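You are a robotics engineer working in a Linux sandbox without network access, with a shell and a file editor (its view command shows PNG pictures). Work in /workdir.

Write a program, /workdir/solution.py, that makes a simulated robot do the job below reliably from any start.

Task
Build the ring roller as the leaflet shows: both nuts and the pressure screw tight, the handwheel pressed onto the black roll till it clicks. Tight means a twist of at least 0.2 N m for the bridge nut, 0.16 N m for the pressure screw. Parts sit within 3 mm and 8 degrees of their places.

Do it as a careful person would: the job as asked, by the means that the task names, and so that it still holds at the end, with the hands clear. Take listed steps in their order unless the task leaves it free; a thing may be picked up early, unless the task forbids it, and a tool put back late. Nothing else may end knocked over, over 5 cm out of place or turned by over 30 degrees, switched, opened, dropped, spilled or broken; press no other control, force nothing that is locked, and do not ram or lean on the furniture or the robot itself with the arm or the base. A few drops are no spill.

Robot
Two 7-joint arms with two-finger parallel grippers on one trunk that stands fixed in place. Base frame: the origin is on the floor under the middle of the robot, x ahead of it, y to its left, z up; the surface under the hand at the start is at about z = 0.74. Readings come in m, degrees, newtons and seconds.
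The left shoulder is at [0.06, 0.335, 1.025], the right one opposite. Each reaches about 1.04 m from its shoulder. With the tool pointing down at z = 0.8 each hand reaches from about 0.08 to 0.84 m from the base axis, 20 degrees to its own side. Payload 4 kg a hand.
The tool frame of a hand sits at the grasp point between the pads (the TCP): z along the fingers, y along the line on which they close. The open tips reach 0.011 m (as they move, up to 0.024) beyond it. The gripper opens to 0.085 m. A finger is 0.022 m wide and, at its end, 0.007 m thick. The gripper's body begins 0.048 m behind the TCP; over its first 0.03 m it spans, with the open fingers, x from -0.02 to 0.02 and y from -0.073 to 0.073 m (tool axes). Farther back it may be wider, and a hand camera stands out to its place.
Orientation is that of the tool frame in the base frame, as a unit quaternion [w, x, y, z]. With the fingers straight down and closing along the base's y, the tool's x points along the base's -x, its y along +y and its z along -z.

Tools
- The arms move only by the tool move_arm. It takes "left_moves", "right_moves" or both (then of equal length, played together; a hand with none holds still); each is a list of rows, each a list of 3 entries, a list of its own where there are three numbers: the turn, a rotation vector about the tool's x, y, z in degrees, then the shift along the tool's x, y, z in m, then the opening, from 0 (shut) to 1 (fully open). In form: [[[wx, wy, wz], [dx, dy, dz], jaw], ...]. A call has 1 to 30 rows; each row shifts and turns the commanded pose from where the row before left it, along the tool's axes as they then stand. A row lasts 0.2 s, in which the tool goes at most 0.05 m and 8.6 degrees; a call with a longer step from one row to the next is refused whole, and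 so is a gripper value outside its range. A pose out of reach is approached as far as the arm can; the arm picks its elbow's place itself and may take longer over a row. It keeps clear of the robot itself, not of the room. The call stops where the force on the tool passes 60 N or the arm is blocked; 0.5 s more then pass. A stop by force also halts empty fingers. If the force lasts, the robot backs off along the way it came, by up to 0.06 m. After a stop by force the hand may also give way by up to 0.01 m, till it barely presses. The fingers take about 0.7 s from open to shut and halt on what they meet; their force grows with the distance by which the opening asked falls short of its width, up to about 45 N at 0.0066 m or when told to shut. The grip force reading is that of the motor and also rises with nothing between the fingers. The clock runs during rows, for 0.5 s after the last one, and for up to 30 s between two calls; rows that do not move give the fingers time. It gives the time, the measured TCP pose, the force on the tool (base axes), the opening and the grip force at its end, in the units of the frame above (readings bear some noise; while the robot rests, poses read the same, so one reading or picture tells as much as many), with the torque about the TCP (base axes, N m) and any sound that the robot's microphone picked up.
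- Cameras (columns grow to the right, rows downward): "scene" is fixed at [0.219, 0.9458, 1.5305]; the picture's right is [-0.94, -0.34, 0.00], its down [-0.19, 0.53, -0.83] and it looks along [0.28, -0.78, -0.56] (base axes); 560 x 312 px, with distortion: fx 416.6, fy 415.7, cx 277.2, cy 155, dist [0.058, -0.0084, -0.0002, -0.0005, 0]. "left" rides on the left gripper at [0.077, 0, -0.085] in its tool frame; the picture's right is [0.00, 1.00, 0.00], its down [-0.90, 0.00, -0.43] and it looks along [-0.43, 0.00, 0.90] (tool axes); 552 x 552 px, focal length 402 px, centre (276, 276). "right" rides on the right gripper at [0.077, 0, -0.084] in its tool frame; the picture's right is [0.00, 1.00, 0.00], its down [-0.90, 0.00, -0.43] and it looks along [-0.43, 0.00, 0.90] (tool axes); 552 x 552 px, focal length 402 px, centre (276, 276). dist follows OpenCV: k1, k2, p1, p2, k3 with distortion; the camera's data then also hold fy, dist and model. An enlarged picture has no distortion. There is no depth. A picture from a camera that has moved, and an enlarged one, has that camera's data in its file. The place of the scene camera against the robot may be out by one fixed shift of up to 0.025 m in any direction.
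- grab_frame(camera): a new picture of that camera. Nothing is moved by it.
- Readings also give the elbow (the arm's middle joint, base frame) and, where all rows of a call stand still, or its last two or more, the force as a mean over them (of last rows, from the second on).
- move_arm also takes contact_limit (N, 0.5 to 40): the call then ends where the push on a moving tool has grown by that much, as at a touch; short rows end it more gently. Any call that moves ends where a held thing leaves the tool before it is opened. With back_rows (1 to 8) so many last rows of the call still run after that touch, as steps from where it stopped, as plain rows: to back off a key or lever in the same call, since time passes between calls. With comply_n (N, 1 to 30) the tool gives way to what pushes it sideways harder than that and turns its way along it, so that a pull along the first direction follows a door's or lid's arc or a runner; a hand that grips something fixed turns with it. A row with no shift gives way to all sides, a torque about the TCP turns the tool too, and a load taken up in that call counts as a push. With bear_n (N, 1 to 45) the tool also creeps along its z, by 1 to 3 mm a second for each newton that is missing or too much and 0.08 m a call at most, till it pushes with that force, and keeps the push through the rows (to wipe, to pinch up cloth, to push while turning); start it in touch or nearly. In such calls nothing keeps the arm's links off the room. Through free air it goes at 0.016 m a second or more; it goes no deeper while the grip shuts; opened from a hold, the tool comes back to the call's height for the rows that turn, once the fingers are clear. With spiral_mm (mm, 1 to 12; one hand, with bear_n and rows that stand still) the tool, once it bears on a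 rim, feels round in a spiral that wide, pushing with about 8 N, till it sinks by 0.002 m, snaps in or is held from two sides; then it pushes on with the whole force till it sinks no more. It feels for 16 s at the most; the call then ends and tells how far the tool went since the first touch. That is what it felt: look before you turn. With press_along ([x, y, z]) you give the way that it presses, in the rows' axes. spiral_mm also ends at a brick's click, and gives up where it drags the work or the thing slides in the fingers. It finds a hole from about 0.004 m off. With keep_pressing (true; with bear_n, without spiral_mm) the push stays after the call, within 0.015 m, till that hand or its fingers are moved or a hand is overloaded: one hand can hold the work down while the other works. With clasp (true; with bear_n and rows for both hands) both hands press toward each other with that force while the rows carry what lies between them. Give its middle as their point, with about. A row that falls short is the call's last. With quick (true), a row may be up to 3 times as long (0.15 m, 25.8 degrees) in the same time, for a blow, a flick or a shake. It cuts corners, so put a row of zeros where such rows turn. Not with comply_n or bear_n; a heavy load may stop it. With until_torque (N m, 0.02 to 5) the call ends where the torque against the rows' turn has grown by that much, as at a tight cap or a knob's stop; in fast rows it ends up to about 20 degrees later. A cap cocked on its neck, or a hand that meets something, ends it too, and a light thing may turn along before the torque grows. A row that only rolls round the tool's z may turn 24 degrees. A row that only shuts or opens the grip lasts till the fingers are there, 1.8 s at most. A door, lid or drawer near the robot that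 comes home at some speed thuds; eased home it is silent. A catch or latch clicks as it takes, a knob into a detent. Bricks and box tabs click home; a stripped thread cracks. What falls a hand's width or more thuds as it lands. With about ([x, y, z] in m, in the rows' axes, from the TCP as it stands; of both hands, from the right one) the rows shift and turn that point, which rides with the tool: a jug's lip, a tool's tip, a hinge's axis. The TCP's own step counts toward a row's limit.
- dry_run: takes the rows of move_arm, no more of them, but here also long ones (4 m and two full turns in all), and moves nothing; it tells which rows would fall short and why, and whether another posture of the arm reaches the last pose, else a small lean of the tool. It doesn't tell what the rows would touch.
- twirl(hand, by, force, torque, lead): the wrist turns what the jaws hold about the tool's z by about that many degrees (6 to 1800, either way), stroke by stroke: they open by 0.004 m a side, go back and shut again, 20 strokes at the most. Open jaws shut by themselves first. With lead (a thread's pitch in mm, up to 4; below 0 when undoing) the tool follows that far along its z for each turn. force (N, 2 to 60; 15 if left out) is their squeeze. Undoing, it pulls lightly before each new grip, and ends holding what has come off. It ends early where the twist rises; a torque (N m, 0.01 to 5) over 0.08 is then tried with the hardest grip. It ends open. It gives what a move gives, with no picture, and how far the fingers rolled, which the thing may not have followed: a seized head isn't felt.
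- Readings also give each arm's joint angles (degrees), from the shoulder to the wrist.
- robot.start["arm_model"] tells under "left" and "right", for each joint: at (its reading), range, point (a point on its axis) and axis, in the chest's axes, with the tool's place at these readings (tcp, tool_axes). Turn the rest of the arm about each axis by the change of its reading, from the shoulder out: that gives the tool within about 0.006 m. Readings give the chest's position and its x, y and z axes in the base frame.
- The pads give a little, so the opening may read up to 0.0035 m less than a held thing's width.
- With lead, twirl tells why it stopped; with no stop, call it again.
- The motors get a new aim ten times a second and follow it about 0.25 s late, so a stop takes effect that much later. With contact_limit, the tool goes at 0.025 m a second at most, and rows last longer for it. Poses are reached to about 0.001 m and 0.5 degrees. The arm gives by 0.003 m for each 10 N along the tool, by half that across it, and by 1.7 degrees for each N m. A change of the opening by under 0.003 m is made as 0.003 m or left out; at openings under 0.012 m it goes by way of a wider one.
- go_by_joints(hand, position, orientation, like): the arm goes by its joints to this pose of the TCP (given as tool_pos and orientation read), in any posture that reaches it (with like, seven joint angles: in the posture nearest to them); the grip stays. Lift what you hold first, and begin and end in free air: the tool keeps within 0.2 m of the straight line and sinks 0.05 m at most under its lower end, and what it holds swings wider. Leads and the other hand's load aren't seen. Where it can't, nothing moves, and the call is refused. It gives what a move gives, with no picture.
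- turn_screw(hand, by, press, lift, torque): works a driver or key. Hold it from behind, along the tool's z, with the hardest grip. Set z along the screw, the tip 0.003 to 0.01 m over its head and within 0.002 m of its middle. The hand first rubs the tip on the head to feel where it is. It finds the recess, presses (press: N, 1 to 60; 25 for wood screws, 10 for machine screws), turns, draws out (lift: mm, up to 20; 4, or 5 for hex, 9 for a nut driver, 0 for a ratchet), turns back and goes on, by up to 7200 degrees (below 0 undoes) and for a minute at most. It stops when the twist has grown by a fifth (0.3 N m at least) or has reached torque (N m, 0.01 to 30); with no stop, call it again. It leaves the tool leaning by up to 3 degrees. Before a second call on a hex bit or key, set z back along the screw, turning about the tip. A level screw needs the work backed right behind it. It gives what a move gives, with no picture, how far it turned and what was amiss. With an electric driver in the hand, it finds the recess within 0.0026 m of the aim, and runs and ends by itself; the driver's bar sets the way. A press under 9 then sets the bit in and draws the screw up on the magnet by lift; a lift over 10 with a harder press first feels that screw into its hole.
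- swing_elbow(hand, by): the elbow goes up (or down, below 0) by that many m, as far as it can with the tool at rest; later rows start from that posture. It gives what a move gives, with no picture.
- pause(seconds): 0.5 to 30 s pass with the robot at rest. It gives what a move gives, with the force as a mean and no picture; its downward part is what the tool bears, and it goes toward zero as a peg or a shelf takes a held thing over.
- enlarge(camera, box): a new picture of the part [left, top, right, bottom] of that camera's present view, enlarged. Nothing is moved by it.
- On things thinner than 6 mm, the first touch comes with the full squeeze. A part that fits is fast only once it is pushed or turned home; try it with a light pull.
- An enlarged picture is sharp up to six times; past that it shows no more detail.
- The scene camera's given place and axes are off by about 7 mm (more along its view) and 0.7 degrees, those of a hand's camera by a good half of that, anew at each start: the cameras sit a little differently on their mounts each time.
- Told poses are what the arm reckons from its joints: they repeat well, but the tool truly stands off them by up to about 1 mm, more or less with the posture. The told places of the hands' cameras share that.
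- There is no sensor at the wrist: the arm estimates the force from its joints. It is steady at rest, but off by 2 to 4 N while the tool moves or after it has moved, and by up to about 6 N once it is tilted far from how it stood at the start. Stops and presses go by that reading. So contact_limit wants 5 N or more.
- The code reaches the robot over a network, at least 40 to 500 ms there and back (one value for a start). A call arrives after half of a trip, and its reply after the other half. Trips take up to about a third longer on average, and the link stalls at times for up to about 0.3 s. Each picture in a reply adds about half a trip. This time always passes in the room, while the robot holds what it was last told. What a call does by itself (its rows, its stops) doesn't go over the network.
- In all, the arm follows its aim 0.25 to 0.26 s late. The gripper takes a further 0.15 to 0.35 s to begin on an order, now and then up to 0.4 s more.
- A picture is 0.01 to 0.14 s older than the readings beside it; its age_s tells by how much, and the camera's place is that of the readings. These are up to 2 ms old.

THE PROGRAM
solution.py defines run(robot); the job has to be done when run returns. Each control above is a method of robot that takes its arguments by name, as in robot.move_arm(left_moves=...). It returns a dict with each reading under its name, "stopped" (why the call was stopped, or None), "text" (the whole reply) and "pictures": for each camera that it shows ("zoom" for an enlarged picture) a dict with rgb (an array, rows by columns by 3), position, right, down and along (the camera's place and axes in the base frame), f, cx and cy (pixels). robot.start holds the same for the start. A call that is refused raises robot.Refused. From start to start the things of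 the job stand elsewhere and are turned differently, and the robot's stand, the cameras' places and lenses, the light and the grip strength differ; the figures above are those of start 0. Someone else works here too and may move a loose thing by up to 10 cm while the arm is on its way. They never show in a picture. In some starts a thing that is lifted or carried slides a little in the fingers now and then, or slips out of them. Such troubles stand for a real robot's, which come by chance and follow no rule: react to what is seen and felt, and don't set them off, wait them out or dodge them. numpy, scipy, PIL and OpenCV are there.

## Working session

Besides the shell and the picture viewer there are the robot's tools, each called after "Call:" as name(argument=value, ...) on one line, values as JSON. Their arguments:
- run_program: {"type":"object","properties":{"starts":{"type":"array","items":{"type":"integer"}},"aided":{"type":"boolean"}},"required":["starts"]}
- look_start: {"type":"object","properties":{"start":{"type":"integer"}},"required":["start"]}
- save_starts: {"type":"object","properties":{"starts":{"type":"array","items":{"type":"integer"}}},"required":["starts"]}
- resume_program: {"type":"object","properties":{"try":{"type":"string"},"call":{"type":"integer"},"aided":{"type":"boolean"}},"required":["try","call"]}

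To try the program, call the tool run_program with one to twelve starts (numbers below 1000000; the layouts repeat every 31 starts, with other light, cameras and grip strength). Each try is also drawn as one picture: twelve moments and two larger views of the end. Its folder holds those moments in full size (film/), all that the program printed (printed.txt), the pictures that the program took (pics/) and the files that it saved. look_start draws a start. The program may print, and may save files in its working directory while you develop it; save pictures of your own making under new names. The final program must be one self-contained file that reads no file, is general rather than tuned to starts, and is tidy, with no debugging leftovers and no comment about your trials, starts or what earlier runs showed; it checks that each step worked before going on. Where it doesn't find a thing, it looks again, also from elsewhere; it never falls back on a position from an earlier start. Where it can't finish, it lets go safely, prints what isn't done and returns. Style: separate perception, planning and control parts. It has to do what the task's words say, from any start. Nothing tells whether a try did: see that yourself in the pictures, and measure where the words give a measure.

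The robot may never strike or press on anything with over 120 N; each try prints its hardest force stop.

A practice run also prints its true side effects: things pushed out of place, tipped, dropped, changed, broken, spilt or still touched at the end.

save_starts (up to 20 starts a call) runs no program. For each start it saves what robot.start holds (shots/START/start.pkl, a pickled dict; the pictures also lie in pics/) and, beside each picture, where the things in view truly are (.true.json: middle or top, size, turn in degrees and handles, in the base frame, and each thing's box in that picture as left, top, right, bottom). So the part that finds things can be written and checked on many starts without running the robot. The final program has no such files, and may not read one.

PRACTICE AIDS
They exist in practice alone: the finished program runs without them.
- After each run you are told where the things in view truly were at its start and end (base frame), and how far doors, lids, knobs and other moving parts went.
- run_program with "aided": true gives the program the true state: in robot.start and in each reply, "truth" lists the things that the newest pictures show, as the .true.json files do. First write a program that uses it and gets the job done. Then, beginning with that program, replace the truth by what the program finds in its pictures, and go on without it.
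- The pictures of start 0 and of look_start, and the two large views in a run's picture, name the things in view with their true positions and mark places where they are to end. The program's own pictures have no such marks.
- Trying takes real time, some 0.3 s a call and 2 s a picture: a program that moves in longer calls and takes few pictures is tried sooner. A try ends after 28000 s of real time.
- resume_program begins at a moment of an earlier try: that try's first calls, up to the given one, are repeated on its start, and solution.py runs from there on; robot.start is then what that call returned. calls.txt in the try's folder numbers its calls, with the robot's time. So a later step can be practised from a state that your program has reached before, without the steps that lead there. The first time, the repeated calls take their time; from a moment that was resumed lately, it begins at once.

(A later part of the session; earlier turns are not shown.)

```bash
cd /workdir && cat dev/src/40_hand.py
```

```text
# ======================================================================================
# Control
# ======================================================================================


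class Setback(Exception):
    """A move did not go as planned; the job looks again and tries anew."""


class DeadEnd(Setback):
    """There is no part that could be taken."""


class Slip(Setback):
    """A part has fallen out of the fingers."""

    def __init__(self, part, point):
        super().__init__(f"the {part.kind.name} slipped out of the fingers")
        self.part, self.point = part, point


class Hand:
    """One arm with its gripper and camera. readings is shared with the other hand."""

    def __init__(self, robot, side, readings):
        self.robot, self.side, self.readings = robot, side, readings
        chest = pose_of(np.transpose(readings["chest axes"]), readings["chest position"])
        self.arm = Arm(readings["arm_model"][side], chest)
        self.lens = View(readings["pictures"][side])
        self.camera = inverse(self.pose) @ self.lens.told
        self.mount, self.tint, self.calibrated = np.eye(4), np.zeros(2), False
        self.aim, self.samples = self.pose, 1
        self.opening = FULL_OPENING
        self.load, self.grip, self.grip_width = None, None, 0.0
        self.clicked = False

    def reading(self, name):
        return np.array(self.readings[f"{self.side}_{name}"], float)

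    @property
    def pose(self):
        rotation = Rotation.from_quat(np.roll(self.reading("orientation"), -1)).as_matrix()
        return pose_of(rotation, self.reading("tool_pos"))

    @property
    def width(self):
        return float(self.reading("width"))

    @property
    def joints(self):
        return np.radians(self.reading("joint angles"))

    def call(self, control, **arguments):
        try:
            reply = getattr(self.robot, control)(**arguments)
        except self.robot.Refused as refusal:
            raise Setback(f"{control} was refused: {refusal}") from refusal
        self.readings.update(reply)
        self.clicked |= any(sound in str(reply.get("heard")) for sound in ("snap", "click"))
        return reply

    def reckon(self, as_told=False):
        """Updates the pose at which the motors aim. The arm settles a little off it each time,
        so the readings are averaged for as long as the arm does as it is told."""
        near = distance(self.aim, self.pose) < 2.5 * MM and angle_apart(self.aim, self.pose) < 1.5
        self.samples = min(self.samples + 1, 6) if as_told and near else 1
        self.aim = blend(self.aim, self.pose, 1 / self.samples)

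    def follow(self, poses, openings=None, **options):
        """Moves through the poses, one a row. Gives the last reply."""
        openings = openings or [self.opening] * len(poses)
        for first in range(0, len(poses), 30):
            rows, way = [], [self.aim] + list(poses[first:first + 30])
            for last, pose, self.opening in zip(way, way[1:], openings[first:]):
                step = inverse(last) @ pose
                rows.append([np.round(np.degrees(vector_of(step)), 4).tolist(),
                             np.round(step[:3, 3], 6).tolist(),
                             float(np.clip(self.opening / FULL_OPENING, 0, 1))])
            reply = self.call("move_arm", **{f"{self.side}_moves": rows}, **options)
            self.aim = way[-1]
            if reply["stopped"]:
                near = int(np.argmin([rows_between(pose, self.pose) for pose in way]))
                self.aim = min(respaced(way[max(near - 1, 0):near + 2], 0.005),
                               key=lambda pose: rows_between(pose, self.pose))
            self.reckon("bear_n" not in options and "measured" not in str(reply["stopped"]))
            if self.load and self.width < 4 * MM:
                part, self.load = self.load, None
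                raise Slip(part, self.pose[:3, 3])
            if reply["stopped"]:
                break
        return reply

    def go(self, *goals, step=0.04, **options):
        """Moves straight from goal to goal."""
        way = [self.aim] + [self.within_reach(goal) for goal in goals]
        return self.follow([pose for ends in zip(way, way[1:]) for pose in straight(*ends, step)], **options)

    def within_reach(self, tool):
        return self.arm.within_reach(tool, self.grip[:3, 3] if self.load else 0.02 * Z)

    def raise_elbow(self, always):
        """Swings the elbow back up if it has drifted to one side."""
        upright = self.arm.skeleton(self.arm.posture(self.pose))
        drift = np.linalg.norm(upright - self.arm.skeleton(self.joints), axis=1).max()
        if drift > (0.02 if always else 0.09) and (always or np.isfinite(self.arm.strain(self.pose))):
            self.call("swing_elbow", hand=self.side, by=0.25)
            self.reckon()

    def set_opening(self, opening):
        self.follow([self.aim], [opening])
        self.reckon()

    def twirl(self, degrees, torque):
        """Turns what is between the fingers down its thread. Gives whether it came tight."""
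        reply = self.call("twirl", hand=self.side, by=degrees, force=20, torque=torque,
                          lead=THREAD_PITCH / MM)
        self.reckon()
        self.opening = self.width
        return "rose to the torque" in str(reply["stopped"])

    def view(self, around=None):
        """A picture; enlarged to show the points around, if there are any."""
        if around is None:
            view = View(self.call("grab_frame", camera=self.side)["pictures"][self.side])
        else:
            self.lens.camera = self.pose @ self.camera @ self.mount
            pixels, size = self.lens.project(around), int(self.lens.size.min())
            side = int(np.clip(np.ptp(pixels, axis=0).max(), size / 6, size))
            corner = np.clip((pixels.min(0) + pixels.max(0) - side) / 2, 0, size - side).astype(int)
            view = View(self.call("enlarge", camera=self.side,
                                  box=[*corner.tolist(), *(corner + side).tolist()])["pictures"]["zoom"])
        return self.prepare(view)

    def prepare(self, view):
        """Tells a view of this camera how the camera sits, and that the hand is in its way."""
        view.camera, view.tint = view.told @ self.mount, self.tint
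        view.blockers = [(fingers(int(round(min(self.width, FULL_OPENING) / MM))), self.pose),
                         (PALM, self.pose)]
        return view


class Mover:
    """Moves the hands over the bench, one at a time, clear of everything on it."""

    def __init__(self, hands, bench):
        self.hands, self.bench, self.active = hands, bench, None

    def other(self, hand):
        return self.hands[hand is self.hands[0]]

    def travel(self, hand, goal, opening=None):
        other, lane = self.other(hand), lane_of(hand.arm, hand.joints, goal)
        if cdist(other.arm.skeleton(other.joints), lane).min() < 0.25:
            self._reach(other, resting_places(other.arm, lane, self.bench))
        if not self._reach(hand, [goal], opening):
            hand.arm.dislikes.append(goal)
            raise Setback(f"the {hand.side} arm has no clear way")
        self.active = hand

    def park(self, hand):
        """Takes a hand well away from the frame."""
        self._reach(hand, resting_places(hand.arm, self.bench.origin[None, :3, 3], self.bench))

    def _reach(self, hand, goals, opening=None):
        """Goes to the first of the goals to which there is a way."""
        opening = hand.opening if opening is None else opening
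        terrain, other = Terrain(self.bench, [hand.load]), self.other(hand)
        points = [whole_hand(max(opening, hand.width))]
        if hand.load:
            points.append(apply(hand.grip, skin(hand.load.kind.shape, 7 * MM)))
        for attempt in range(2):
            hand.raise_elbow(always=attempt > 0)
            for goal in map(hand.within_reach, goals):
                path = plan_path(hand.arm, hand.joints, hand.aim, goal, np.vstack(points), terrain,
                                 other.arm.skeleton(other.joints))
                if path:
                    wait = len(path) // 3
                    reply = hand.follow(path, [hand.opening] * wait + [opening] * (len(path) - wait))
                    if reply["stopped"] or distance(hand.pose, goal) > 0.02:
                        raise Setback(f"the {hand.side} arm fell short: {reply['stopped']}")
                    return True
        return False


class Scout:
    """Looks for things with the hands' cameras, and keeps the bench up to date."""

    def __init__(self, mover):
        self.mover, self.hands, self.bench = mover, mover.hands, mover.bench
        self.lead = self.bench.origin[:3, 3]

    def aim(self, target, ranges, towards=-Z, hands=None, unlike=()):
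        """Brings a camera to bear on a target, with the hand turned unlike the given poses.
        Gives the hand, or None if none gets there."""
        for _ in range(8):
            terrain, options = Terrain(self.bench), []
            for hand in hands or [hand for hand in self.hands if hand.calibrated]:
                tools, costs = viewpoints(hand.arm, hand.pose, target, ranges,
                                          self.bench.origin[:3, :3] @ towards, terrain)
                for pose in unlike:
                    costs += 12 * np.exp(np.sum(tools[:, :3, :3] * pose[:3, :3], (1, 2)) - 3)
                    costs += 3 * np.exp(8 * (tools[:, :3, 2] @ pose[:3, 2] - 1))
                if len(costs):
                    options.append((costs.min() + 2 * (hand is not self.mover.active), hand,
                                    tools[costs.argmin()]))
            if not options:
                break
            _, hand, tool = min(options, key=lambda option: option[0])
            try:
                self.mover.travel(hand, tool, FULL_OPENING)
                return hand
            except Setback:
                hand.arm.dislikes.append(tool)
        return None

    def get_ready(self):
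        """Calibrates the cameras and finds the leaflet. Gives the hands that can be used."""
        nearest_first = sorted(self.hands, key=lambda hand: np.linalg.norm(hand.arm.shoulder - self.lead))
        for hand in nearest_first * 2:
            self.calibrate(hand)
        self.find_leaflet()
        return [hand for hand in self.hands if hand.calibrated]

    def calibrate(self, hand):
        """Finds how a hand's camera sits, from views of the frame. The first hand to do so
        also fixes the frame's place."""
        bench, sightings, poses = self.bench, [], []
        first, level = not self.mover.other(hand).calibrated, TABLE_HEIGHT - TABLE_LEVEL
        while not hand.calibrated and len(sightings) < 4 and len(poses) < 8:
            if not self.aim(apply(bench.origin, (0, 0, 0.04)), (0.3, 0.37, 0.45), (0, 0.4, -1), [hand], poses):
                break
            poses.append(hand.pose)
            view = hand.view(apply(bench.origin, FRAME.shape.corners * 1.3) if sightings else None)
            if not sightings:
                hand.tint = view.tint = board_tint(view, bench.origin)
            seen, score = sight_frame(view, bench)
            if score > FAIR:
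                sightings.append((view, seen))
                if first:
                    guess = pose_of(righted(seen, seen[:3, 2], 0 * Z)[:3, :3], (*seen[:2, 3], level))
                    hand.mount, bench.origin = calibrate(sightings, guess, 0.02)
                else:
                    hand.mount, _ = calibrate(sightings, bench.origin, MM)
        hand.calibrated |= len(sightings) >= 2 + first

    def find_leaflet(self):
        for aside in (0, 0.5, -0.5):
            hand = self.aim(apply(self.bench.origin, (0, 0.17, 0.02)), (0.45, 0.55), (aside, 1, -1.2))
            if hand:
                pose, score = find_leaflet(hand.view(), self.bench)
                if score > LIKELY:
                    self.bench.leaflet = pose
                    return

    def lose(self, part, point):
        """Forgets a part; the search for it is to begin at the point."""
        self.bench.parts.remove(part)
        self.lead = self.bench.floor(point)

    def search(self):
        """Looks over the bench, outward from the lead, till every part is accounted for."""
        bench = self.bench
        grid = itertools.product(*(np.arange(low + 0.015, high, 0.03) for low, high in WORK_SPAN.T))
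        cells = np.array([bench.floor(apply(bench.origin, (x, y, 0))) + 0.012 * Z for x, y in grid])
        cells = cells[LEAFLET.gap(apply(inverse(bench.leaflet), cells)) > 0.005]
        for towards in ((0, 0.1, -1), (0.6, 0.5, -1), (-0.6, 0.3, -1), (0, -0.5, -1)):
            unseen, last, riddles = cells, self.lead, []
            while bench.missing() and len(unseen):
                crowd = (cdist(unseen, unseen) < 0.14).sum(1) / 60 * (len(unseen) < len(cells))
                last = unseen[np.argmax(crowd - np.linalg.norm(unseen - last, axis=1)
                                        - np.linalg.norm(unseen - self.lead, axis=1))]
                unseen = unseen[np.linalg.norm(unseen - last, axis=1) > 0.07]
                hand = self.aim(last, (0.36, 0.3, 0.45), towards)
                if hand:
                    view = hand.view()
                    riddles += self.take_stock(hand, view)
                    unseen = unseen[~in_free_view(view, unseen)]
            for colour, point in sorted(riddles, key=lambda riddle: np.linalg.norm(riddle[1] - self.lead))[:6]:
                if any(kind.colour == colour for kind in bench.missing()):
                    self.look_at(point, np.array(towards) * (-1, 1, 1) + (0.4, 0.2, 0))

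    def look_at(self, point, towards=(0, 0.1, -1)):
        """Takes stock of what lies round a point."""
        hand = self.aim(point, (0.25, 0.32), towards)
        if hand:
            self.take_stock(hand, hand.view())

    def take_stock(self, hand, view):
        """Forgets the loose parts that are gone from a view, and notes those new in it.
        Gives the patches that remain unexplained, as (colour, point)."""
        bench, riddles = self.bench, []
        bench.parts = [part for part in bench.parts
                       if part.seat or part.caught or not is_gone(view, bench, part)]
        for colour, point, radius in strange_patches(view, bench):
            wanted = colour != "grey" or any(kind.colour == colour for kind in bench.missing())
            if wanted and in_free_view(view, point[None])[0]:
                close = hand.view(point + (radius + 0.014) * np.vstack([np.eye(3), -np.eye(3)]))
                if not self.identify(close, colour, point, radius):
                    riddles.append((colour, point))
        return riddles

    def identify(self, view, colour, point, radius):
        """Notes the parts that make up a patch of colour. Gives whether they explain it."""
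        bench = self.bench
        kinds = [kind for kind in LOOSE_KINDS
                 if kind.colour == colour and (kind in bench.missing() or bench.loose(kind))]
        for _ in range(3 * bool(kinds)):
            merit, kind, pose = recognise(view, bench, kinds, footings(view, bench, point), radius)
            if merit < (LIKELY if kind in bench.missing() else SURE):
                break
            if kind not in bench.missing():
                bench.parts.remove(min(bench.loose(kind), key=lambda part: distance(part.pose, pose)))
            bench.parts.append(Part(kind, pose))
            rest = [patch for patch in strange_patches(view, bench, [colour])
                    if np.linalg.norm(patch[1] - point) < radius]
            if not rest:
                return True
            _, point, radius = rest[0]
        return False


def find_bench(robot, hands):
    """Finds the frame roughly, bringing the hands closer together if no camera shows it."""
    level = TABLE_HEIGHT - TABLE_LEVEL
    views = [View(robot.start["pictures"]["scene"])]
    views += [hand.prepare(View(robot.start["pictures"][hand.side])) for hand in hands]
    for attempt in range(6):
        found = [find_frame(view, level) for view in views]
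        contrast, pose = max(found[1:] if max(found[1][0], found[2][0]) > SURE else found,
                             key=lambda result: result[0])
        if contrast > SURE:
            return Bench(pose)
        hand, other = hands[attempt % 2], hands[1 - attempt % 2]
        towards = (other.pose[:3, 3] - hand.pose[:3, 3]) * (1, 1, 0)
        step = unit(towards) * np.clip(np.linalg.norm(towards) - 0.35, 0, 0.16)
        hand.go(moved(hand.aim, step + 0.04 * Z))
        views = [View(hand.call("grab_frame", camera="scene")["pictures"]["scene"])]
        views += [each.view() for each in hands]
    raise Setback("the frame is nowhere to be seen")
```

```bash
cd /workdir && cat dev/src/50_job.py; cat dev/main_x.py; cat dev/build.sh dev/fk.sh dev/rep.sh
```

```text
SEATED, TWIST_RESERVE = 2.2 * MM, 1.75
PRESS_FORCES = range(16, HARDEST_PRESS + 1, 6)


class Fitter:
    """Picks parts up and puts them in their places."""

    def __init__(self, scout):
        self.scout, self.mover, self.bench = scout, scout.mover, scout.bench
        self.hands, self.unfound = scout.get_ready(), 0
        if not self.hands:
            raise Setback("neither camera gets a good look at the frame")

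    def take(self, hand, part, leg):
        """Looks at the part from close by, and grips it if it still lies as planned."""
        planned, terrain = part.pose, Terrain(self.bench, [part])
        opening, above = terrain.opening_for(leg.tool, leg.width), leg.tool @ shift(z=-LOOK_BACK)
        self.mover.travel(hand, above, max(opening, 0.05))
        merit, pose = locate(hand.view(surroundings(part, 0.012)), self.bench, part)
        if merit < LIKELY:
            hand.arm.dislikes.append(leg.tool)
            if not part.caught:
                self.scout.lose(part, planned[:3, 3])
            raise Setback(f"the {part.kind.name} is not seen where it was")
        part.pose = pose
        tool = pose @ inverse(planned) @ leg.tool
        if distance(tool, leg.tool) > 6 * MM or angle_apart(tool, leg.tool) > 7:
            raise Setback(f"the {part.kind.name} lies differently")
        tool = moved(tool, Z * next((rise for rise in np.arange(0, 2.1, 0.5) * MM
                                     if terrain.fits_hand(moved(tool, rise * Z), leg.width)[0]), 0))
        hand.opening = opening
        hand.go(tool @ shift(z=0.01 - LOOK_BACK), tool, step=0.01, contact_limit=9)
        if distance(hand.pose, hand.within_reach(tool)) < 3 * MM:
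            hand.set_opening(0.0)
            if -4 * MM < hand.width - leg.width < 3 * MM:
                grip, aimed = inverse(hand.pose) @ part.pose, inverse(tool) @ part.pose
                hand.load, hand.grip_width = part, hand.width
                hand.grip = moved(aimed, (grip - aimed)[:3, 3] * (1, 0, 1))
                return
            hand.set_opening(opening)
        hand.go(above)
        hand.arm.dislikes.append(tool)
        self.scout.look_at(pose[:3, 3])
        raise Setback(f"the fingers did not shut on the {part.kind.name} as planned")

    def sight(self, hand, around=np.zeros((0, 3))):
        """Measures how the load sits in the fingers, in a view that also shows the points
        around. Gives the view, or None if the load can't be made out."""
        part = hand.load
        part.pose = hand.pose @ hand.grip
        view = hand.view(np.vstack([around, surroundings(part, 0.008)]))
        score, pose = locate_in_hand(view, part, hand.pose)
        if score < LIKELY:
            return None
        part.pose, hand.grip = pose, inverse(hand.pose) @ pose
        return view

    def put_down(self, hand, target):
        """Sets the load down on the board or in a cradle."""
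        self.mover.travel(hand, moved(target, 0.035 * Z) @ inverse(hand.grip))
        self.sight(hand)
        part, tool = hand.load, target @ inverse(hand.grip)
        hand.go(moved(tool, 0.025 * Z))
        hand.go(moved(tool, -1.5 * MM * Z), step=0.004, contact_limit=5)
        self.let_go(hand, 0.03)
        part.pose = target

    def let_go(self, hand, rise):
        part, hand.load = hand.load, None
        part.pose = hand.pose @ hand.grip
        hand.opening = Terrain(self.bench, [part]).opening_for(hand.pose, hand.grip_width + MM)
        hand.go(hand.aim, moved(hand.aim, rise * Z), step=0.02)

    def line_up(self, hand, seat, place):
        """Brings the load just before its seat, going by pictures that show both.
        Gives the load's pose for when it is home."""
        part, host, way = hand.load, self.bench.host(seat), self.way(seat)
        mouth = (host @ place)[:3, 3] - way * seat.depth
        for _ in range(3):
            grip, view = hand.grip, self.sight(hand, mouth + box((-0.035, 0.035), (-0.035, 0.035), [0]))
            if view is None:
                raise Setback(f"the {part.kind.name} can't be made out in the fingers")
            target = locate_host(view, self.bench, seat) @ place
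            slid = distance(grip, hand.grip) > 3 * MM or angle_apart(grip, hand.grip) > 4
            if slid and not suits(part, hand.grip, hand.grip_width, host @ place, self.bench, hand.arm, seat):
                raise Setback(f"the {part.kind.name} has slid too far in the fingers")
            hand.go(moved(target, -way * (seat.depth + (10 if slid else 5) * MM)) @ inverse(hand.grip))
            if not slid:
                break
        return target

    def insert(self, hand, seat, target):
        """Brings the load into its seat, or onto its thread or shaft."""
        place, way = inverse(self.bench.host(seat)) @ target, self.way(seat)
        enough = seat.depth - 3.5 * MM if seat.fastens else 2.5 * MM
        self.mover.travel(hand, moved(target, -way * (seat.depth + 0.014)) @ inverse(hand.grip))
        for attempt in range(4):
            tool = self.line_up(hand, seat, place) @ inverse(hand.grip)
            hand.go(moved(tool, way * MM), step=0.002, contact_limit=7)
            if attempt and (tool - hand.pose)[:3, 3] @ way > enough:
                hand.follow([hand.aim] * 2, bear_n=10, spiral_mm=3,
                            press_along=(way @ hand.aim[:3, :3]).tolist())
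            short = (tool - hand.pose)[:3, 3] @ way
            if short < enough:
                hand.load.caught = seat.fastens
                return
            hand.go(moved(hand.aim, -way * (seat.depth + 0.012 - short)), step=0.015)
        hand.arm.dislikes.append(tool)
        raise Setback(f"the {hand.load.kind.name} does not go in")

    def press_home(self, hand, seat):
        """Presses the load onto its shaft, harder each time, till it clicks."""
        start = hand.pose
        push = straight(start, moved(start, 0.025 * self.way(seat)), MM) + [start] * 2
        for force in PRESS_FORCES:
            if not hand.clicked:
                hand.follow(push, contact_limit=force)
        if not hand.clicked:
            raise Setback(f"the {hand.load.kind.name} does not click")

    def carry(self, part, leg):
        hand, seat = self.hands[leg.arm], leg.goal.seat
        target = leg.end @ inverse(leg.tool) @ part.pose
        self.take(hand, part, leg)
        hand.clicked = False
        if not part.caught:
            hand.go(moved(hand.aim, 0.025 * Z), step=0.015)
            if seat is None:
                self.put_down(hand, target)
                return
            self.insert(hand, seat, target)
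        if seat.pressed:
            self.press_home(hand, seat)
        self.let_go(hand, seat.depth + 0.02)
        if not seat.twist:
            self.confirm(hand, part, seat)

    def screw_home(self, part, seat):
        """Runs a part that stands on its thread down, and tightens it."""
        hand = min(self.hands, key=lambda hand: twirling_cost(part, hand.arm))
        opening = part.kind.grips[0][1] * MM + 2 * FINGER_GAPS[0]
        self.mover.travel(hand, twirling_pose(part, hand.arm, 0.035), opening)
        for _ in range(4):
            if not self.gauge(hand, part, seat, seat.depth) < seat.depth:
                raise Setback(f"the {part.kind.name} is not on its thread")
            self.mover.travel(hand, twirling_pose(part, hand.arm, 0.03), opening)
            if hand.go(twirling_pose(part, hand.arm), step=0.005, contact_limit=9)["stopped"]:
                hand.go(moved(hand.aim, 0.02 * Z))
                raise Setback(f"the fingers don't get round the {part.kind.name}")
            tight = hand.twirl(1260, TWIST_RESERVE * seat.twist)
            hand.go(moved(hand.aim, 0.035 * Z))
            if tight:
                self.confirm(hand, part, seat)
                return
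        raise Setback(f"the {part.kind.name} does not come tight")

    def way(self, seat):
        return self.bench.origin[:3, :3] @ seat.way

    def gauge(self, hand, part, seat, hoped):
        """Measures how far short of its seat a part stands, from further sides too unless it
        plainly is less than hoped. A part that is not there is given up as lost."""
        host, looks = self.bench.host(seat), [(0.0, np.inf, None)]
        part.pose = nearest_alike(part.kind, host @ seat.place, part.pose)
        for towards in (None, (0.3, 1, -1.3), (1, 0.3, -1.3), (-1, 0.3, -1.3)):
            if towards:
                self.scout.aim(apply(part.pose, part.kind.shape.middle), (0.2, 0.27), towards, [hand])
            view = hand.view(surroundings(part, 0.025))
            home = locate_host(view, self.bench, seat) @ inverse(host) @ part.pose
            merit, short = locate_seated(view, self.bench, part, seat, home)
            plain = merit > FAIR and short < hoped
            looks.append((merit + 0.15 * plain, short, home))
            if plain:
                break
        merit, short, home = max(looks, key=lambda look: look[0])
        if merit < LIKELY:
            self.scout.lose(part, part.pose[:3, 3])
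            return np.inf
        part.pose = moved(home, -short * self.way(seat))
        return short

    def confirm(self, hand, part, seat):
        if self.gauge(hand, part, seat, SEATED) > SEATED:
            raise Setback(f"the {part.kind.name} does not sit right")
        part.pose = nearest_alike(part.kind, self.bench.host(seat) @ seat.place, part.pose)
        part.seat, part.caught = seat, False

    def free_hands(self):
        """Lets go of whatever is still held, where that does no harm."""
        for hand in self.hands:
            if hand.load and hand.load.caught:
                self.let_go(hand, 0.04)
            elif hand.load:
                hand.load.pose = hand.pose @ hand.grip
                self.put_down(hand, place_to_let_go(hand.load, hand.pose, hand.grip_width, self.bench, hand.arm))

    def look_for(self, kind):
        """Searches the bench if no part of the kind is known, or if any part has gone missing."""
        if len(self.bench.missing()) > self.unfound or not self.bench.loose(kind):
            self.scout.search()
        self.unfound = len(self.bench.missing())

    def choose(self, seat):
        """The part that is easiest to get into the seat, and its first carry."""
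        bench, arms = self.bench, [hand.arm for hand in self.hands]
        parts = [bench.caught(seat)] if bench.caught(seat) else bench.loose(seat.kind)
        legs = [(part, first_leg(part, seat, bench, arms)) for part in parts]
        legs = [(part, leg) for part, leg in legs if leg]
        if not legs:
            for part in parts:
                if not part.caught:
                    self.scout.lose(part, part.pose[:3, 3])
            raise DeadEnd(f"no {seat.kind.name} is in sight and in reach")
        return min(legs, key=lambda option: option[1].cost)

    def fill(self, seat):
        """Gets a part into the seat, by as many carries as it takes. Gives whether it did."""
        patience = 16
        for hand in self.hands:
            hand.arm.dislikes.clear()
        while patience > 0:
            patience -= 1
            try:
                self.free_hands()
                self.look_for(seat.kind)
                if seat.twist and self.bench.caught(seat):
                    self.screw_home(self.bench.caught(seat), seat)
                else:
                    self.carry(*self.choose(seat))
                if any(part.seat is seat for part in self.bench.parts):
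                    return True
            except Setback as setback:
                print(f"{seat.name}: {setback}")
                if isinstance(setback, Slip):
                    self.scout.lose(setback.part, setback.point)
                patience -= 5 * isinstance(setback, DeadEnd)
        return False

    def finish(self):
        """Leaves the hands empty and clear of the bench."""
        for hand in self.mover.hands * 3:
            try:
                self.free_hands()
                if distance(hand.pose, self.bench.origin) < 0.35 or lowest(PALM, hand.pose) < TABLE_HEIGHT + 0.3:
                    self.mover.park(hand)
            except Setback as setback:
                print(f"clearing the hands: {setback}")


def run(robot):
    readings = dict(robot.start)
    hands = [Hand(robot, side, readings) for side in ("left", "right")]
    undone = list(LEAFLET_STEPS)
    try:
        fitter = Fitter(Scout(Mover(hands, find_bench(robot, hands))))
    except Setback as setback:
        print(f"Nothing is done: {setback}.")
        return
    while undone and fitter.fill(undone[0]):
        undone.pop(0)
    fitter.finish()
    print(f"Not done: {', '.join(seat.name for seat in undone)}." if undone else "The ring roller is built.")

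Dev.cap = 2200
_twirl = Hand.twirl
def twirl(hand, degrees, torque):
    tight = _twirl(hand, degrees, torque)
    if tight and Dev.number in (3, 14):
        for more in (0.5, 0.8):
            log('STRIPTEST', more, _twirl(hand, 30, more))
    return tight
Hand.twirl = twirl
#!/bin/bash
# usage: build.sh [main-file]  -> solution.py = src + dev tail + main ; no argument: final file
cd /workdir
if [ -z "$1" ]; then cat dev/src/*.py > solution.py; else cat dev/src/*.py dev/tail.py "$1" > solution.py; fi
python3 -c "compile(open('solution.py').read(),'s','exec')" && wc -l solution.py
#!/bin/bash
# dry run of the layouts given, on two cores
cd /workdir; a=(); b=(); i=0; for s in "$@"; do if ((i++ % 2)); then a+=($s); else b+=($s); fi; done
python3 dev/fake.py ${a[@]} > dev/f0.txt 2>&1 & python3 dev/fake.py ${b[@]} > dev/f1.txt 2>&1; wait; cat dev/f0.txt dev/f1.txt | sort -n
#!/bin/bash
# one-screen report of a run: rep.sh run
for d in $(ls -d /workdir/runs/$(printf %03d $1)_start* | sort -V); do
echo "== $(basename $d) $(grep -c LEG $d/log.txt) legs; $(grep END $d/log.txt)"
grep -E "PRINT|CRASH|Error|STRIPTEST|crack|thud|blocked|passed" $d/log.txt | sed -E -e "s/ p \[.* q \[[^]]*\]//" -e "s/; the commanded.*//" -e 's/ +/ /g' -e 's/PRINT //' | grep -v "roller is built" | cut -c1-150
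done
```

```bash
cd /workdir && cat dev/fake.py dev/tail.py dev/t18.py dev/views.py dev/off.py dev/ed.py
```

```text
# kinematic dry run of the whole job with perfect perception: fake.py layout...
exec(open('/workdir/dev/off.py').read())
NAMES = {'bearing block': BLOCK, 'idler roll': IDLER, 'drive roll': DRIVE, 'pressure yoke': YOKE, 'bridge plate': PLATE, 'bridge nut': NUT, 'pressure screw': SCREW}
def layout(s, rng, shuffle):
    real = sorted(glob.glob(f'/workdir/runs/*_start{s}/ck_survey.pkl'))
    if real:
        b = bench_from(pickle.load(open(real[-1], 'rb'))['bench']); F = b.origin
        b.parts = [p for p in b.parts if p.kind not in (IDLER, DRIVE)] + [Part(k, F @ at(x, 59, 24) @ TO_FRONT) for k, x in ((IDLER, 195), (IDLER, 275), (DRIVE, 355))]
        return b
    F = true_frame(s % 31); b = Bench(F); b.leaflet = F @ shift(0, .2, TABLE_LEVEL); things = {}
    for f in glob.glob(f'/workdir/shots/{s % 31}/**/*.true.json', recursive=True):
        T = json.load(open(f)); T = T['things'] if isinstance(T, dict) else T
        for t in T:
            if t['name'] in NAMES: things[(t['name'], *t['centre'])] = t
    b.parts = [Part(IDLER, F @ at(195, 59, 24) @ TO_FRONT), Part(IDLER, F @ at(275, 59, 24) @ TO_FRONT), Part(DRIVE, F @ at(355, 59, 24) @ TO_FRONT),
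               Part(WHEEL, F @ at(370, -105, 29) @ TO_BACK)]
    for t in things.values():
        k = NAMES[t['name']]
        if k in (IDLER, DRIVE) or shuffle: continue
        rest = min(k.rests, key=lambda r: abs(angle_between(r[:3, 2], Z) - t['tilt']) + 100 * abs(np.ptp(apply(r, k.shape.corners)[:, 2]) - np.ptp(t['foot_top_z'])))
        p = rested(k.shape, turn(Z, t['yaw']) @ rest, np.r_[t['centre'][:2], .74])
        if BOARD.gap(apply(inverse(F) @ p, k.shape.corners) * (1, 1, 0) - .005 * Z).min() < 0: p = moved(p, .01 * Z)
        b.parts.append(Part(k, p))
    for k in b.missing():
        while 1:
            p = apply(F, (rng.uniform(.1, .45) if k is SCREW else rng.uniform(-.42, .05), rng.uniform(-.15, .1), 0))
            if all(np.linalg.norm((apply(o.pose, o.kind.shape.middle) - p)[:2]) > o.kind.shape.radius + k.shape.radius + .015 for o in b.parts) and (np.abs(apply(inverse(F), p)[:2]) > np.array([.11, .075]) + k.shape.radius).any(): break
        b.parts.append(Part(k, rested(k.shape, turn(Z, rng.uniform(0, 360)) @ (k.rests[0] if rng.random() > .15 * shuffle else k.rests[rng.integers(len(k.rests))]), p)))
    return b
class Fake:
    Refused = KeyError
    def __init__(s, start): s.start = start; s.t = 0; s.w = 0
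    def reply(s, h, stopped=None, **more):
        T = h.cmd; q = Rotation.from_matrix(T[:3, :3]).as_quat()
        return {h.side + '_tool_pos': T[:3, 3], h.side + '_orientation': np.roll(q, 1), h.side + '_width': h.w, h.side + '_joint angles': np.degrees(h.q), 'stopped': stopped, **more}
    def move_arm(s, **k):
        h = s.hands['right_moves' in k]; stopped = None
        for w, d, jaw in k[h.side + '_moves']:
            assert np.linalg.norm(w) < 8.6 and np.linalg.norm(d) < .05, (w, d)
            T = h.cmd @ pose_of(rotation_of(np.radians(w)), d); tr = h.arm.track(h.q, [T]); s.t += .2
            if not tr: stopped = 'blocked'; s.out.append('BLOCKED'); break
            h.cmd, h.q, h.w = T, tr[0], jaw * .085 if jaw else s.w
        s.t += 1
        return s.reply(h, stopped, **({'heard': 'snap'} if k.get('contact_limit', 0) > 15 else {}))
    def swing_elbow(s, hand, by):
        h = s.hands[hand == 'right']; q = h.arm.posture(h.cmd); tr = h.arm.track(q, [h.cmd])
        if tr and np.abs(q - h.q).max() < 2: h.q = tr[0]
        return s.reply(h)
    def twirl(s, hand, **k):
        h = s.hands[hand == 'right']; s.n = getattr(s, 'n', 0) + 1; h.cmd = h.cmd @ turn(Z, 205); sg = 1 if hand == 'right' else -1
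        q = h.q.copy(); q[6] -= sg * np.radians(205); q[2] = sg * .62 * q[3]
        def miss(q):
            T = h.arm.chain(q)[0]; return np.r_[vector_of(h.cmd @ inverse(T)), (T - h.cmd)[:3, 3], .01 * (q[2] - sg * max(.62 * q[3], .8))]
        h.q = least_squares(miss, q).x
        return s.reply(h, 'rose to the torque' if s.n % 2 == 0 else None)
Hand.view = lambda *a: 1
locate = lambda v, b, p: (1, p.pose); locate_in_hand = lambda v, p, t: (1, p.pose); locate_host = lambda v, b, s: b.host(s); locate_seated = lambda *a: (1, 0)
Scout.search = Scout.look_at = Scout.lose = lambda *a: None
def ready(s):
    for h in s.hands: h.calibrated = True
    return s.hands
Scout.get_ready = ready
_take = Fitter.take
def take(s, hand, part, leg):
    R.w = leg.width; R.out.append(f'{part.kind.name.split()[-1][:2]}{hand.side[0].upper()}{leg.cost:.0f}' + ('' if leg.goal.seat else '>') + (f'@{angle_between(leg.end[:3, 2], -Z):.0f}:{hand.arm.wrist_load(leg.end[None], 40 * s.bench.origin[:3, 1])[0]:.1f}' if part.kind is WHEEL else '')); _take(s, hand, part, leg)
Fitter.take = take
_print = print
def print(*a): R.out.append('[' + str(a[0]).split(': ')[1][4:] + ']')
def one(s):
    global R, J
    R = Fake(pickle.load(open(f'/workdir/shots/{s % 31}/start.pkl', 'rb'))); R.out = []; rd = dict(R.start)
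    R.hands = [Hand(R, side, rd) for side in ('left', 'right')]
    for h in R.hands: h.cmd, h.q, h.w = h.pose, h.joints, .085
    J = Dev.job = Fitter(Scout(Mover(R.hands, layout(s, np.random.default_rng(s), s > 30)))); t = time.time()
    ok = all(J.fill(seat) for seat in LEAFLET_STEPS); J.finish()
    _print(s, 'OK' if ok else 'FAIL', f'{R.t:.0f}s cpu {time.time() - t:.0f}', ' '.join(R.out), flush=True)
if __name__ == '__main__':
    for s in sys.argv[1:]: one(int(s))


# ---------------------------------------------------------------- dev harness (not in the final file)
import pickle, time, traceback, os
np.set_printoptions(precision=2, suppress=True, linewidth=200)
KINDS = {k.name: k for k in LOOSE_KINDS + (FRAME,)}
SEATS = {s.name: s for s in LEAFLET_STEPS}
class Dev:
    calls = 0; t = 0; t0 = time.time(); n = 0; job = None; truth = None; logf = None; loud = False; cap = 1800
def log(*a):
    if Dev.logf is None: Dev.logf = open('log.txt', 'a')
    print(f'[{Dev.calls} {Dev.t:.0f}s]', *a, file=Dev.logf, flush=True)
class Spy:
    def __init__(s, robot): s.r = robot; s.start = robot.start; s.Refused = robot.Refused
    def __getattr__(s, name):
        def f(**k):
            Dev.calls += 1
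            if Dev.t > Dev.cap: raise RuntimeError('time cap')
            r = getattr(s.r, name)(**k)
            Dev.t = r.get('t', Dev.t)
            if r.get('truth'): Dev.truth = r['truth']
            if 'left_tool_pos' in r:
                h = k.get('hand') or ('left' if 'left_moves' in k else 'right')
                rows = k.get(h + '_moves', [])
                extra = {a: b for a, b in r.items() if not a.startswith(('left_', 'right_', 'chest')) and 'joints allow' not in a and a not in ('t', 'text', 'pictures', 'stopped', 'truth')}
                log('   ', name, h[0], len(rows), {a: b for a, b in k.items() if 'moves' not in a and a != 'hand'} or '', 'p', r[h + '_tool_pos'], 'F', r[h + '_contact_force'], 'T', r[h + '_wrist_torque'], 'w', r[h + '_width'], 'q', np.round(r[h + '_joint angles']).astype(int), r['stopped'] or '', extra or '')
            return r
        return f
def bench_state(b):
    return dict(origin=b.origin, leaflet=b.leaflet, parts=[(p.kind.name, p.pose, p.seat and p.seat.name) for p in b.parts], caught=[p.caught for p in b.parts])
def bench_from(d):
    b = Bench(d['origin']); b.leaflet = d['leaflet']; b.parts = [Part(KINDS[k], p, s and SEATS[s]) for k, p, s in d['parts'] if k in KINDS]; return b
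def checkpoint(job, name):
    hs = [dict(aim=h.aim, samples=h.samples, camera=h.camera, mount=h.mount, tint=h.tint, calibrated=h.calibrated, opening=h.opening, grip=h.grip, grip_width=h.grip_width,
               load=job.bench.parts.index(h.load) if h.load in job.bench.parts else None) for h in job.hands]
    pickle.dump(dict(start=Dev.start, bench=bench_state(job.bench), hands=hs, calls=Dev.calls, readings={k: v for k, v in job.hands[0].readings.items() if k != 'pictures'}), open(f'ck_{name.replace(" ", "_")}.pkl', 'wb'))
    log('CHECKPOINT', name, 'calls', Dev.calls, f'real {time.time() - Dev.t0:.0f}')
def restore(robot, path):
    d = pickle.load(open(path, 'rb')); Dev.start = d['start']; Dev.calls = d['calls']
    rd = dict(d['start']); hands = [Hand(robot, s, rd) for s in ('left', 'right')]
    rd.update(d['readings']); rd.update({k: v for k, v in robot.start.items() if k != 'pictures'})
    b = bench_from(d['bench'])
    for h, s in zip(hands, d['hands']):
        h.aim = h.pose; h.__dict__.update(s); h.load = None if s['load'] is None else b.parts[s['load']]
    job = Fitter.__new__(Fitter); job.mover = Mover(hands, b); job.scout = Scout(job.mover); job.bench = b; job.hands = hands; job.unfound = 0
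    return job
def local(p):
    L = inverse(Dev.job.bench.origin) @ p
    return f'{L[:3, 3] * 1000} z{L[:3, 2]} x{L[:3, 0]}'
def wrap(name, show, cls=None):
    old = getattr(cls, name) if cls else globals()[name]
    def f(*a, **k):
        t = time.time(); r = old(*a, **k)
        m = show(r, *a, **k)
        if m: log(name, m, f'({time.time() - t:.1f}s)')
        return r
    setattr(cls, name, f) if cls else globals().__setitem__(name, f)
def keep_view(v, hand, *a):
    Dev.n = Dev.calls; v.n = Dev.n
    ok, jpg = cv2.imencode('.png', v.rgb)
    pickle.dump(dict(png=jpg, f=v.f, centre=v.centre, told=v.told, camera=v.camera, tint=v.tint, tool=hand.pose, width=hand.width, side=hand.side,
                     bench=Dev.job and bench_state(Dev.job.bench), truth=Dev.truth, load=hand.load and (hand.load.kind.name, hand.grip)), open(f'v{Dev.n:04d}.pkl', 'wb'))
wrap('view', keep_view, Hand)
def vs_truth(kind, pose):
    if not Dev.truth or kind is None: return ''
    T = [t for t in (Dev.truth['things'] if isinstance(Dev.truth, dict) else Dev.truth) if 'centre' in t]
    if not T: return ''
    c = apply(pose, kind.shape.middle); t = min(T, key=lambda t: np.linalg.norm(c - t['centre']))
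    return f"| truth {t['name']} d{(c - t['centre']) * 1000} tilt {angle_between(pose[:3, 2], Z):.0f}/{t.get('tilt')}"
wrap('recognise', lambda r, v, *a: f'v{v.n} {r[0]:.2f} ' + (f'{r[1].name} {local(r[2])} {vs_truth(r[1], r[2])}' if r[1] else ''))
wrap('locate', lambda r, v, b, p: f'v{v.n} {r[0]:.2f} {p.kind.name} moved {(r[1] - p.pose)[:3, 3] * 1000} {angle_apart(r[1], p.pose):.1f}d {vs_truth(p.kind, r[1])}')
wrap('locate_in_hand', lambda r, v, p, T: f'v{v.n} {r[0]:.2f} tool-d {T[:3, :3].T @ (apply(r[1], p.kind.shape.middle) - apply(p.pose, p.kind.shape.middle)) * 1000} {np.degrees(T[:3, :3].T @ vector_of(r[1] @ inverse(p.pose)))}')
wrap('locate_host', lambda r, v, b, s: f'v{v.n} {edge_score(s.host.shape, r, [v], [(p.kind.shape, p.pose) for p in b.parts if p.kind is not s.host]):.2f} {s.host.name} d {(inverse(b.host(s)) @ r)[:3, 3] * 1000} {np.degrees(vector_of(inverse(b.host(s)) @ r))}')
wrap('locate_seated', lambda r, v, b, p, *a: f'v{v.n} {p.kind.name} {r[0]:.2f} short {r[1] * 1000:.1f}')
wrap('sight_frame', lambda r, v, b: f'v{v.n} {r[1]:.2f} {(r[0] - b.origin)[:3, 3] * 1000}')
wrap('calibrate', lambda r, vs, p, l: f'{len(vs)} mount {np.degrees(vector_of(r[0]))} {r[0][:3, 3] * 1000} frame {r[1][:3, 3] * 1000} yaw {np.degrees(np.arctan2(r[1][1, 0], r[1][0, 0])):.2f}')
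wrap('find_leaflet', lambda r, v, b: f'v{v.n} {r[1]:.2f} {local(r[0])}')
wrap('look_for', lambda r, s, k: not os.path.exists('ck_survey.pkl') and checkpoint(s, 'survey'), Fitter)
_take = Fitter.take
def take(s, hand, part, leg):
    log('LEG', part.kind.name, hand.side, f'cost {leg.cost:.1f} w {leg.width * 1000:.0f} from', local(part.pose), 'to', leg.goal.seat.name if leg.goal.seat else local(leg.goal.pose), f'tilts {angle_between(leg.tool[:3, 2], -Z):.0f} {angle_between(leg.end[:3, 2], -Z):.0f}')
    return _take(s, hand, part, leg)
Fitter.take = take
wrap('fill', lambda r, s, seat: (checkpoint(s, seat.name), f'{seat.name} {r}')[1], Fitter)
wrap('insert', lambda r, s, h, seat, t: f'short {(t @ inverse(h.grip) - h.pose)[:3, 3] @ s.way(seat) * 1000:.1f}', Fitter)
_go = Hand.go
def go(s, *a, **k):
    goal = s.within_reach(a[-1]); r = _go(s, *a, **k)
    if Dev.job: log('        off', Dev.job.bench.origin[:3, :3].T @ (s.pose - goal)[:3, 3] * 1000, f'{angle_apart(s.pose, goal):.2f}d')
    return r
Hand.go = go
_init = Scout.__init__
def init(s, *a):
    _init(s, *a); Dev.job = s
Scout.__init__ = init
_print = print
def print(*a, **k):
    if 'file' not in k: log('PRINT', *a)
    if "file" in k or Dev.loud: _print(*a, **k)
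_run = run
def run(robot):
    Dev.start = robot.start
    Dev.number = int(os.getcwd().split('start')[-1]) if os.getcwd().split('start')[-1].isdigit() else -1
    try:
        globals().get('before', lambda: 0)()
        _run(Spy(robot))
    except Exception:
        log('CRASH', traceback.format_exc()[-900:])
    log('END', f'real {time.time() - Dev.t0:.0f}')
__name__ = 'x'; exec(open('/workdir/dev/fake.py').read())
for s in map(int, sys.argv[1:]):
    one(s); b = J.bench; arms = [h.arm for h in J.hands]
    seat = next((q for q in LEAFLET_STEPS if not any(p.seat is q for p in b.parts)), None)
    if seat:
      for p in b.loose(seat.kind):
        g = grasps_of(p.kind); T = Terrain(b, [p])
        c1, _ = holds(p.kind, g, p.pose, arms, T); c0, _ = holds(p.kind, g, p.pose, arms); c2, _ = holds(p.kind, g, b.host(seat) @ seat.place, arms, T, seat)
        _print('    ', seat.name, local(p.pose), p.pose[:3, 3], np.isfinite(c0).sum(1), np.isfinite(c1).sum(1), np.isfinite(c2).sum(1), np.isfinite(c1 + c2).sum(1))
# usage: views.py run n1 n2 ... : overlay of what the program believed
exec(open('/workdir/dev/lib.py').read())
KINDS = {k.name: k for k in LOOSE_KINDS + (FRAME,)}
SEATS = {s.name: s for s in LEAFLET_STEPS}
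def bench_from(d):
    b = Bench(d['origin']); b.leaflet = d['leaflet']; b.parts = [Part(KINDS[k], p, s and SEATS.get(s)) for k, p, s in d['parts'] if k in KINDS]; return b
def vload(run, n):
    f = rundir(run) + f'/v{int(n):04d}.pkl'
    d = pickle.load(open(f, 'rb'))
    v = View.__new__(View); v.rgb = cv2.imdecode(d['png'], 1); v.f = d['f']; v.centre = d['centre']; v.told = d['told']; v.camera = d['camera']; v.tint = d['tint']
    v.size = np.array(v.rgb.shape[1::-1]); v._slopes = {}; v.d = d; v.n = int(n)
    v.blockers = [(fingers(int(round(min(d['width'], FULL_OPENING) / MM))), d['tool']), (PALM, d['tool'])]
    v.bench = d['bench'] and bench_from(d['bench']); v.tool = d['tool']
    return v
def draw(v, bodies, colour=(0,255,255), im=None):
    im = v.rgb.copy() if im is None else im
    for k, (sh, po) in enumerate(bodies):
        if not isinstance(sh, Shape): continue
        if np.linalg.norm(po[:3,3]-v.eye) > .7: continue
        _, px, n = v.edges(sh, po, bodies[:k] + bodies[k+1:])
        for p in px: cv2.circle(im, tuple(np.round(p*8).astype(int)), 7, colour, -1, cv2.LINE_AA, 3)
    return im
if __name__ == '__main__':
    a = sys.argv[1:]; plain = a[0] == 'p'; a = a[plain:]
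    ims = []
    for n in a:
        if ':' in n: run = n; continue
        v = vload(run, n)
        im = v.rgb.copy() if plain else draw(v, v.bench.bodies())
        im = np.ascontiguousarray(im[::-1, ::-1]); cv2.putText(im, n, (3, 14), 0, .5, (255, 255, 0), 2); ims.append(im)
    sheet(ims, min(len(ims), 3 if len(ims) < 10 else 4), rot=False)
# offline: restore a checkpoint without robot
exec(open('/workdir/dev/lib.py').read())
_t = open('/workdir/dev/tail.py').read(); exec(_t[:_t.index('def wrap(')])
class NoRobot:
    start = {}; Refused = KeyError
def ck(run, name):
    Dev.job = restore(NoRobot(), rundir(run) + f'/ck_{name}.pkl'); return Dev.job
def sub(f, a, b):
    f = '/workdir/dev/' + (f if f.endswith('.py') else {'0':'src/00_head','1':'src/10_models','2':'src/20_see','25':'src/25_find','3':'src/30_plan','4':'src/40_hand','5':'src/50_job'}[f] + '.py')
    s = open(f).read(); assert s.count(a) == 1, (f, a[:60], s.count(a)); open(f, 'w').write(s.replace(a, b))
def span(f, a, b, new):
    "replaces from the start of a up to (not including) b; b None = end"
    f = '/workdir/dev/' + (f if f.endswith('.py') else {'0':'src/00_head','1':'src/10_models','2':'src/20_see','25':'src/25_find','3':'src/30_plan','4':'src/40_hand','5':'src/50_job'}[f] + '.py')
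    s = open(f).read(); assert s.count(a) == 1, (f, a[:60], s.count(a)); i = s.index(a); j = len(s) if b is None else s.index(b, i + 1)
    open(f, 'w').write(s[:i] + new + s[j:])
```

```bash
cd /workdir && grep -n -E "recognise" runs/017_start6/log.txt | head -30 | cut -c1-220; cat dev/lib.py | head -40; python3 dev/views.py 17:6 49
```

```text
33:[26 68s] recognise v26 0.83 yoke [-111.73 -189.48   -1.89] z[-0.04 -0.14  0.99] x[ 0.96 -0.28 -0.  ] | truth pressure yoke d[0.29 1.16 2.04] tilt 8/9 (1.7s)
34:[27 68s] recognise v27 0.83 bearing block [-279.03   25.43    0.  ] z[0. 0. 1.] x[ 0.13  0.99 -0.  ] | truth bearing block d[1.01 2.13 0.08] tilt 0/0 (0.4s)
35:[28 68s] recognise v28 0.87 bearing block [-160.61   84.74    0.  ] z[0. 0. 1.] x[-0.19 -0.98  0.  ] | truth bearing block d[0.44 1.77 0.08] tilt 0/0 (0.6s)
36:[29 68s] recognise v29 0.86 bearing block [-228.92   85.72    0.  ] z[-0. -0.  1.] x[-1. -0. -0.] | truth bearing block d[0.35 2.09 0.08] tilt 0/0 (0.4s)
37:[30 68s] recognise v30 0.88 bearing block [-291.18   85.65    0.  ] z[ 0. -0.  1.] x[-1. -0.  0.] | truth bearing block d[1.21 2.35 0.08] tilt 0/0 (0.5s)
38:[31 68s] recognise v31 0.82 bearing block [-290.14  124.78    0.  ] z[ 0. -0.  1.] x[-0.66 -0.76  0.  ] | truth bearing block d[1.34 2.35 0.08] tilt 0/0 (0.4s)
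39:[32 68s] recognise v32 0.78 bearing block [-142.37  -16.63    0.  ] z[ 0. -0.  1.] x[-0.01 -1.   -0.  ] | truth bearing block d[0.09 1.43 0.08] tilt 0/0 (1.2s)
40:[33 68s] recognise v33 0.48 bridge plate [-278.93  -51.84    0.01] z[0. 0. 1.] x[-0.94  0.34  0.  ] | truth bridge plate d[ 0.74  1.95 -0.36] tilt 0/0 (2.4s)
42:[36 78s] recognise v36 0.83 handwheel [ 371.42 -102.8    28.66] z[-0.  1. -0.] x[-0. -0. -1.] | truth handwheel d[-1.52 -0.43 -0.26] tilt 90/90 (0.2s)
43:[37 78s] recognise v37 0.79 screw stand [195.21 -94.68   0.  ] z[0. 0. 1.] x[-1.  0.  0.] | truth pressure screw d[ 8.41 52.76  1.08] tilt 0/75 (0.3s)
44:[38 78s] recognise v38 0.45 drive roll [276.06  60.33  24.56] z[0. 1. 0.] x[-0.  0. -1.] | truth idler roll d[ 8.5  -0.93  0.64] tilt 90/90 (1.9s)
45:[39 78s] recognise v39 0.44 idler roll [196.02  60.27  24.76] z[-0. -1. -0.] x[ 0.  0. -1.] | truth idler roll d[-0.64 -0.88  0.84] tilt 90/90 (3.3s)
46:[40 78s] recognise v40 0.40 pressure screw [ 252.9  -130.75    4.33] z[-0.17  0.95  0.26] x[-0.05  0.25 -0.97] | truth pressure screw d[-0.5  -0.16 -0.21] tilt 75/75 (3.8s)
48:[43 88s] recognise v43 0.57 drive roll [355.23  60.64  24.4 ] z[-0. -1.  0.] x[-0. -0. -1.] | truth drive roll d[-1.1  -0.09  0.48] tilt 90/90 (7.7s)
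51:[48 96s] recognise v48 0.73 bridge nut [-384.39   30.43    0.  ] z[-0. -0.  1.] x[0. 1. 0.] | truth bridge nut d[0.89 0.49 0.08] tilt 0/0 (3.4s)
52:[49 96s] recognise v49 0.53 bridge nut [-483.76 -114.61    3.39] z[ 0.  0. -1.] x[0. 1. 0.] | truth bridge nut d[ 1.74  2.71 -8.53] tilt 180/180 (11.3s)
56:[56 109s] recognise v56 0.53 drive roll [355.5   61.3   23.78] z[-0. -1. -0.] x[-0.  0. -1.] | truth drive roll d[-0.44 -0.34 -0.14] tilt 90/90 (9.3s)
58:[59 114s] recognise v59 0.51 drive roll [355.23  61.02  24.65] z[-0. -1.  0.] x[ 0. -0. -1.] | truth drive roll d[-0.72 -0.07  0.73] tilt 90/90 (3.7s)
60:[62 119s] recognise v62 0.58 drive roll [354.91  61.05  24.5 ] z[-0. -1.  0.] x[-0. -0. -1.] | truth drive roll d[-0.69  0.24  0.58] tilt 90/90 (2.5s)
62:[65 124s] recognise v65 0.51 idler roll [355.51  60.74  24.15] z[-0. -1.  0.] x[-0. -0. -1.] | truth drive roll d[ 8.   -0.37  0.23] tilt 90/90 (2.5s)
198:[139 310s] recognise v139 0.46 idler roll [195.66  60.8   24.54] z[ 0.  1. -0.] x[-0. -0. -1.] | truth idler roll d[-0.12 -0.52  0.62] tilt 90/90 (1.1s)
224:[152 338s] recognise v152 0.21 idler roll [355.41  53.6   23.08] z[-0.  1.  0.] x[ 0.  0. -1.] | truth drive roll d[ 0.86 -0.28 -0.84] tilt 90/90 (0.8s)
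305:[196 433s] recognise v196 0.40 drive roll [275.43  60.4   25.22] z[0. 1. 0.] x[ 0.  0. -1.] | truth idler roll d[ 8.57 -0.29  1.3 ] tilt 90/90 (1.6s)
308:[199 437s] recognise v199 0.40 drive roll [275.41  60.39  25.1 ] z[0. 1. 0.] x[-0.  0. -1.] | truth idler roll d[ 8.56 -0.26  1.18] tilt 90/90 (2.1s)
import pickle,sys,time,json,glob
for f in sorted(glob.glob('/workdir/dev/src/*.py')): exec(compile(open(f).read(),f,'exec'))
from PIL import Image
np.set_printoptions(precision=4,suppress=True,linewidth=200)
_s=open('/workdir/dev/lib0.py').read(); exec(_s[_s.index('def load'):])
def rundir(run):
    a = str(run).split(':'); return glob.glob(f'/workdir/runs/{int(a[0]):03d}_start' + (a[1] if a[1:] else '*'))[0]
```

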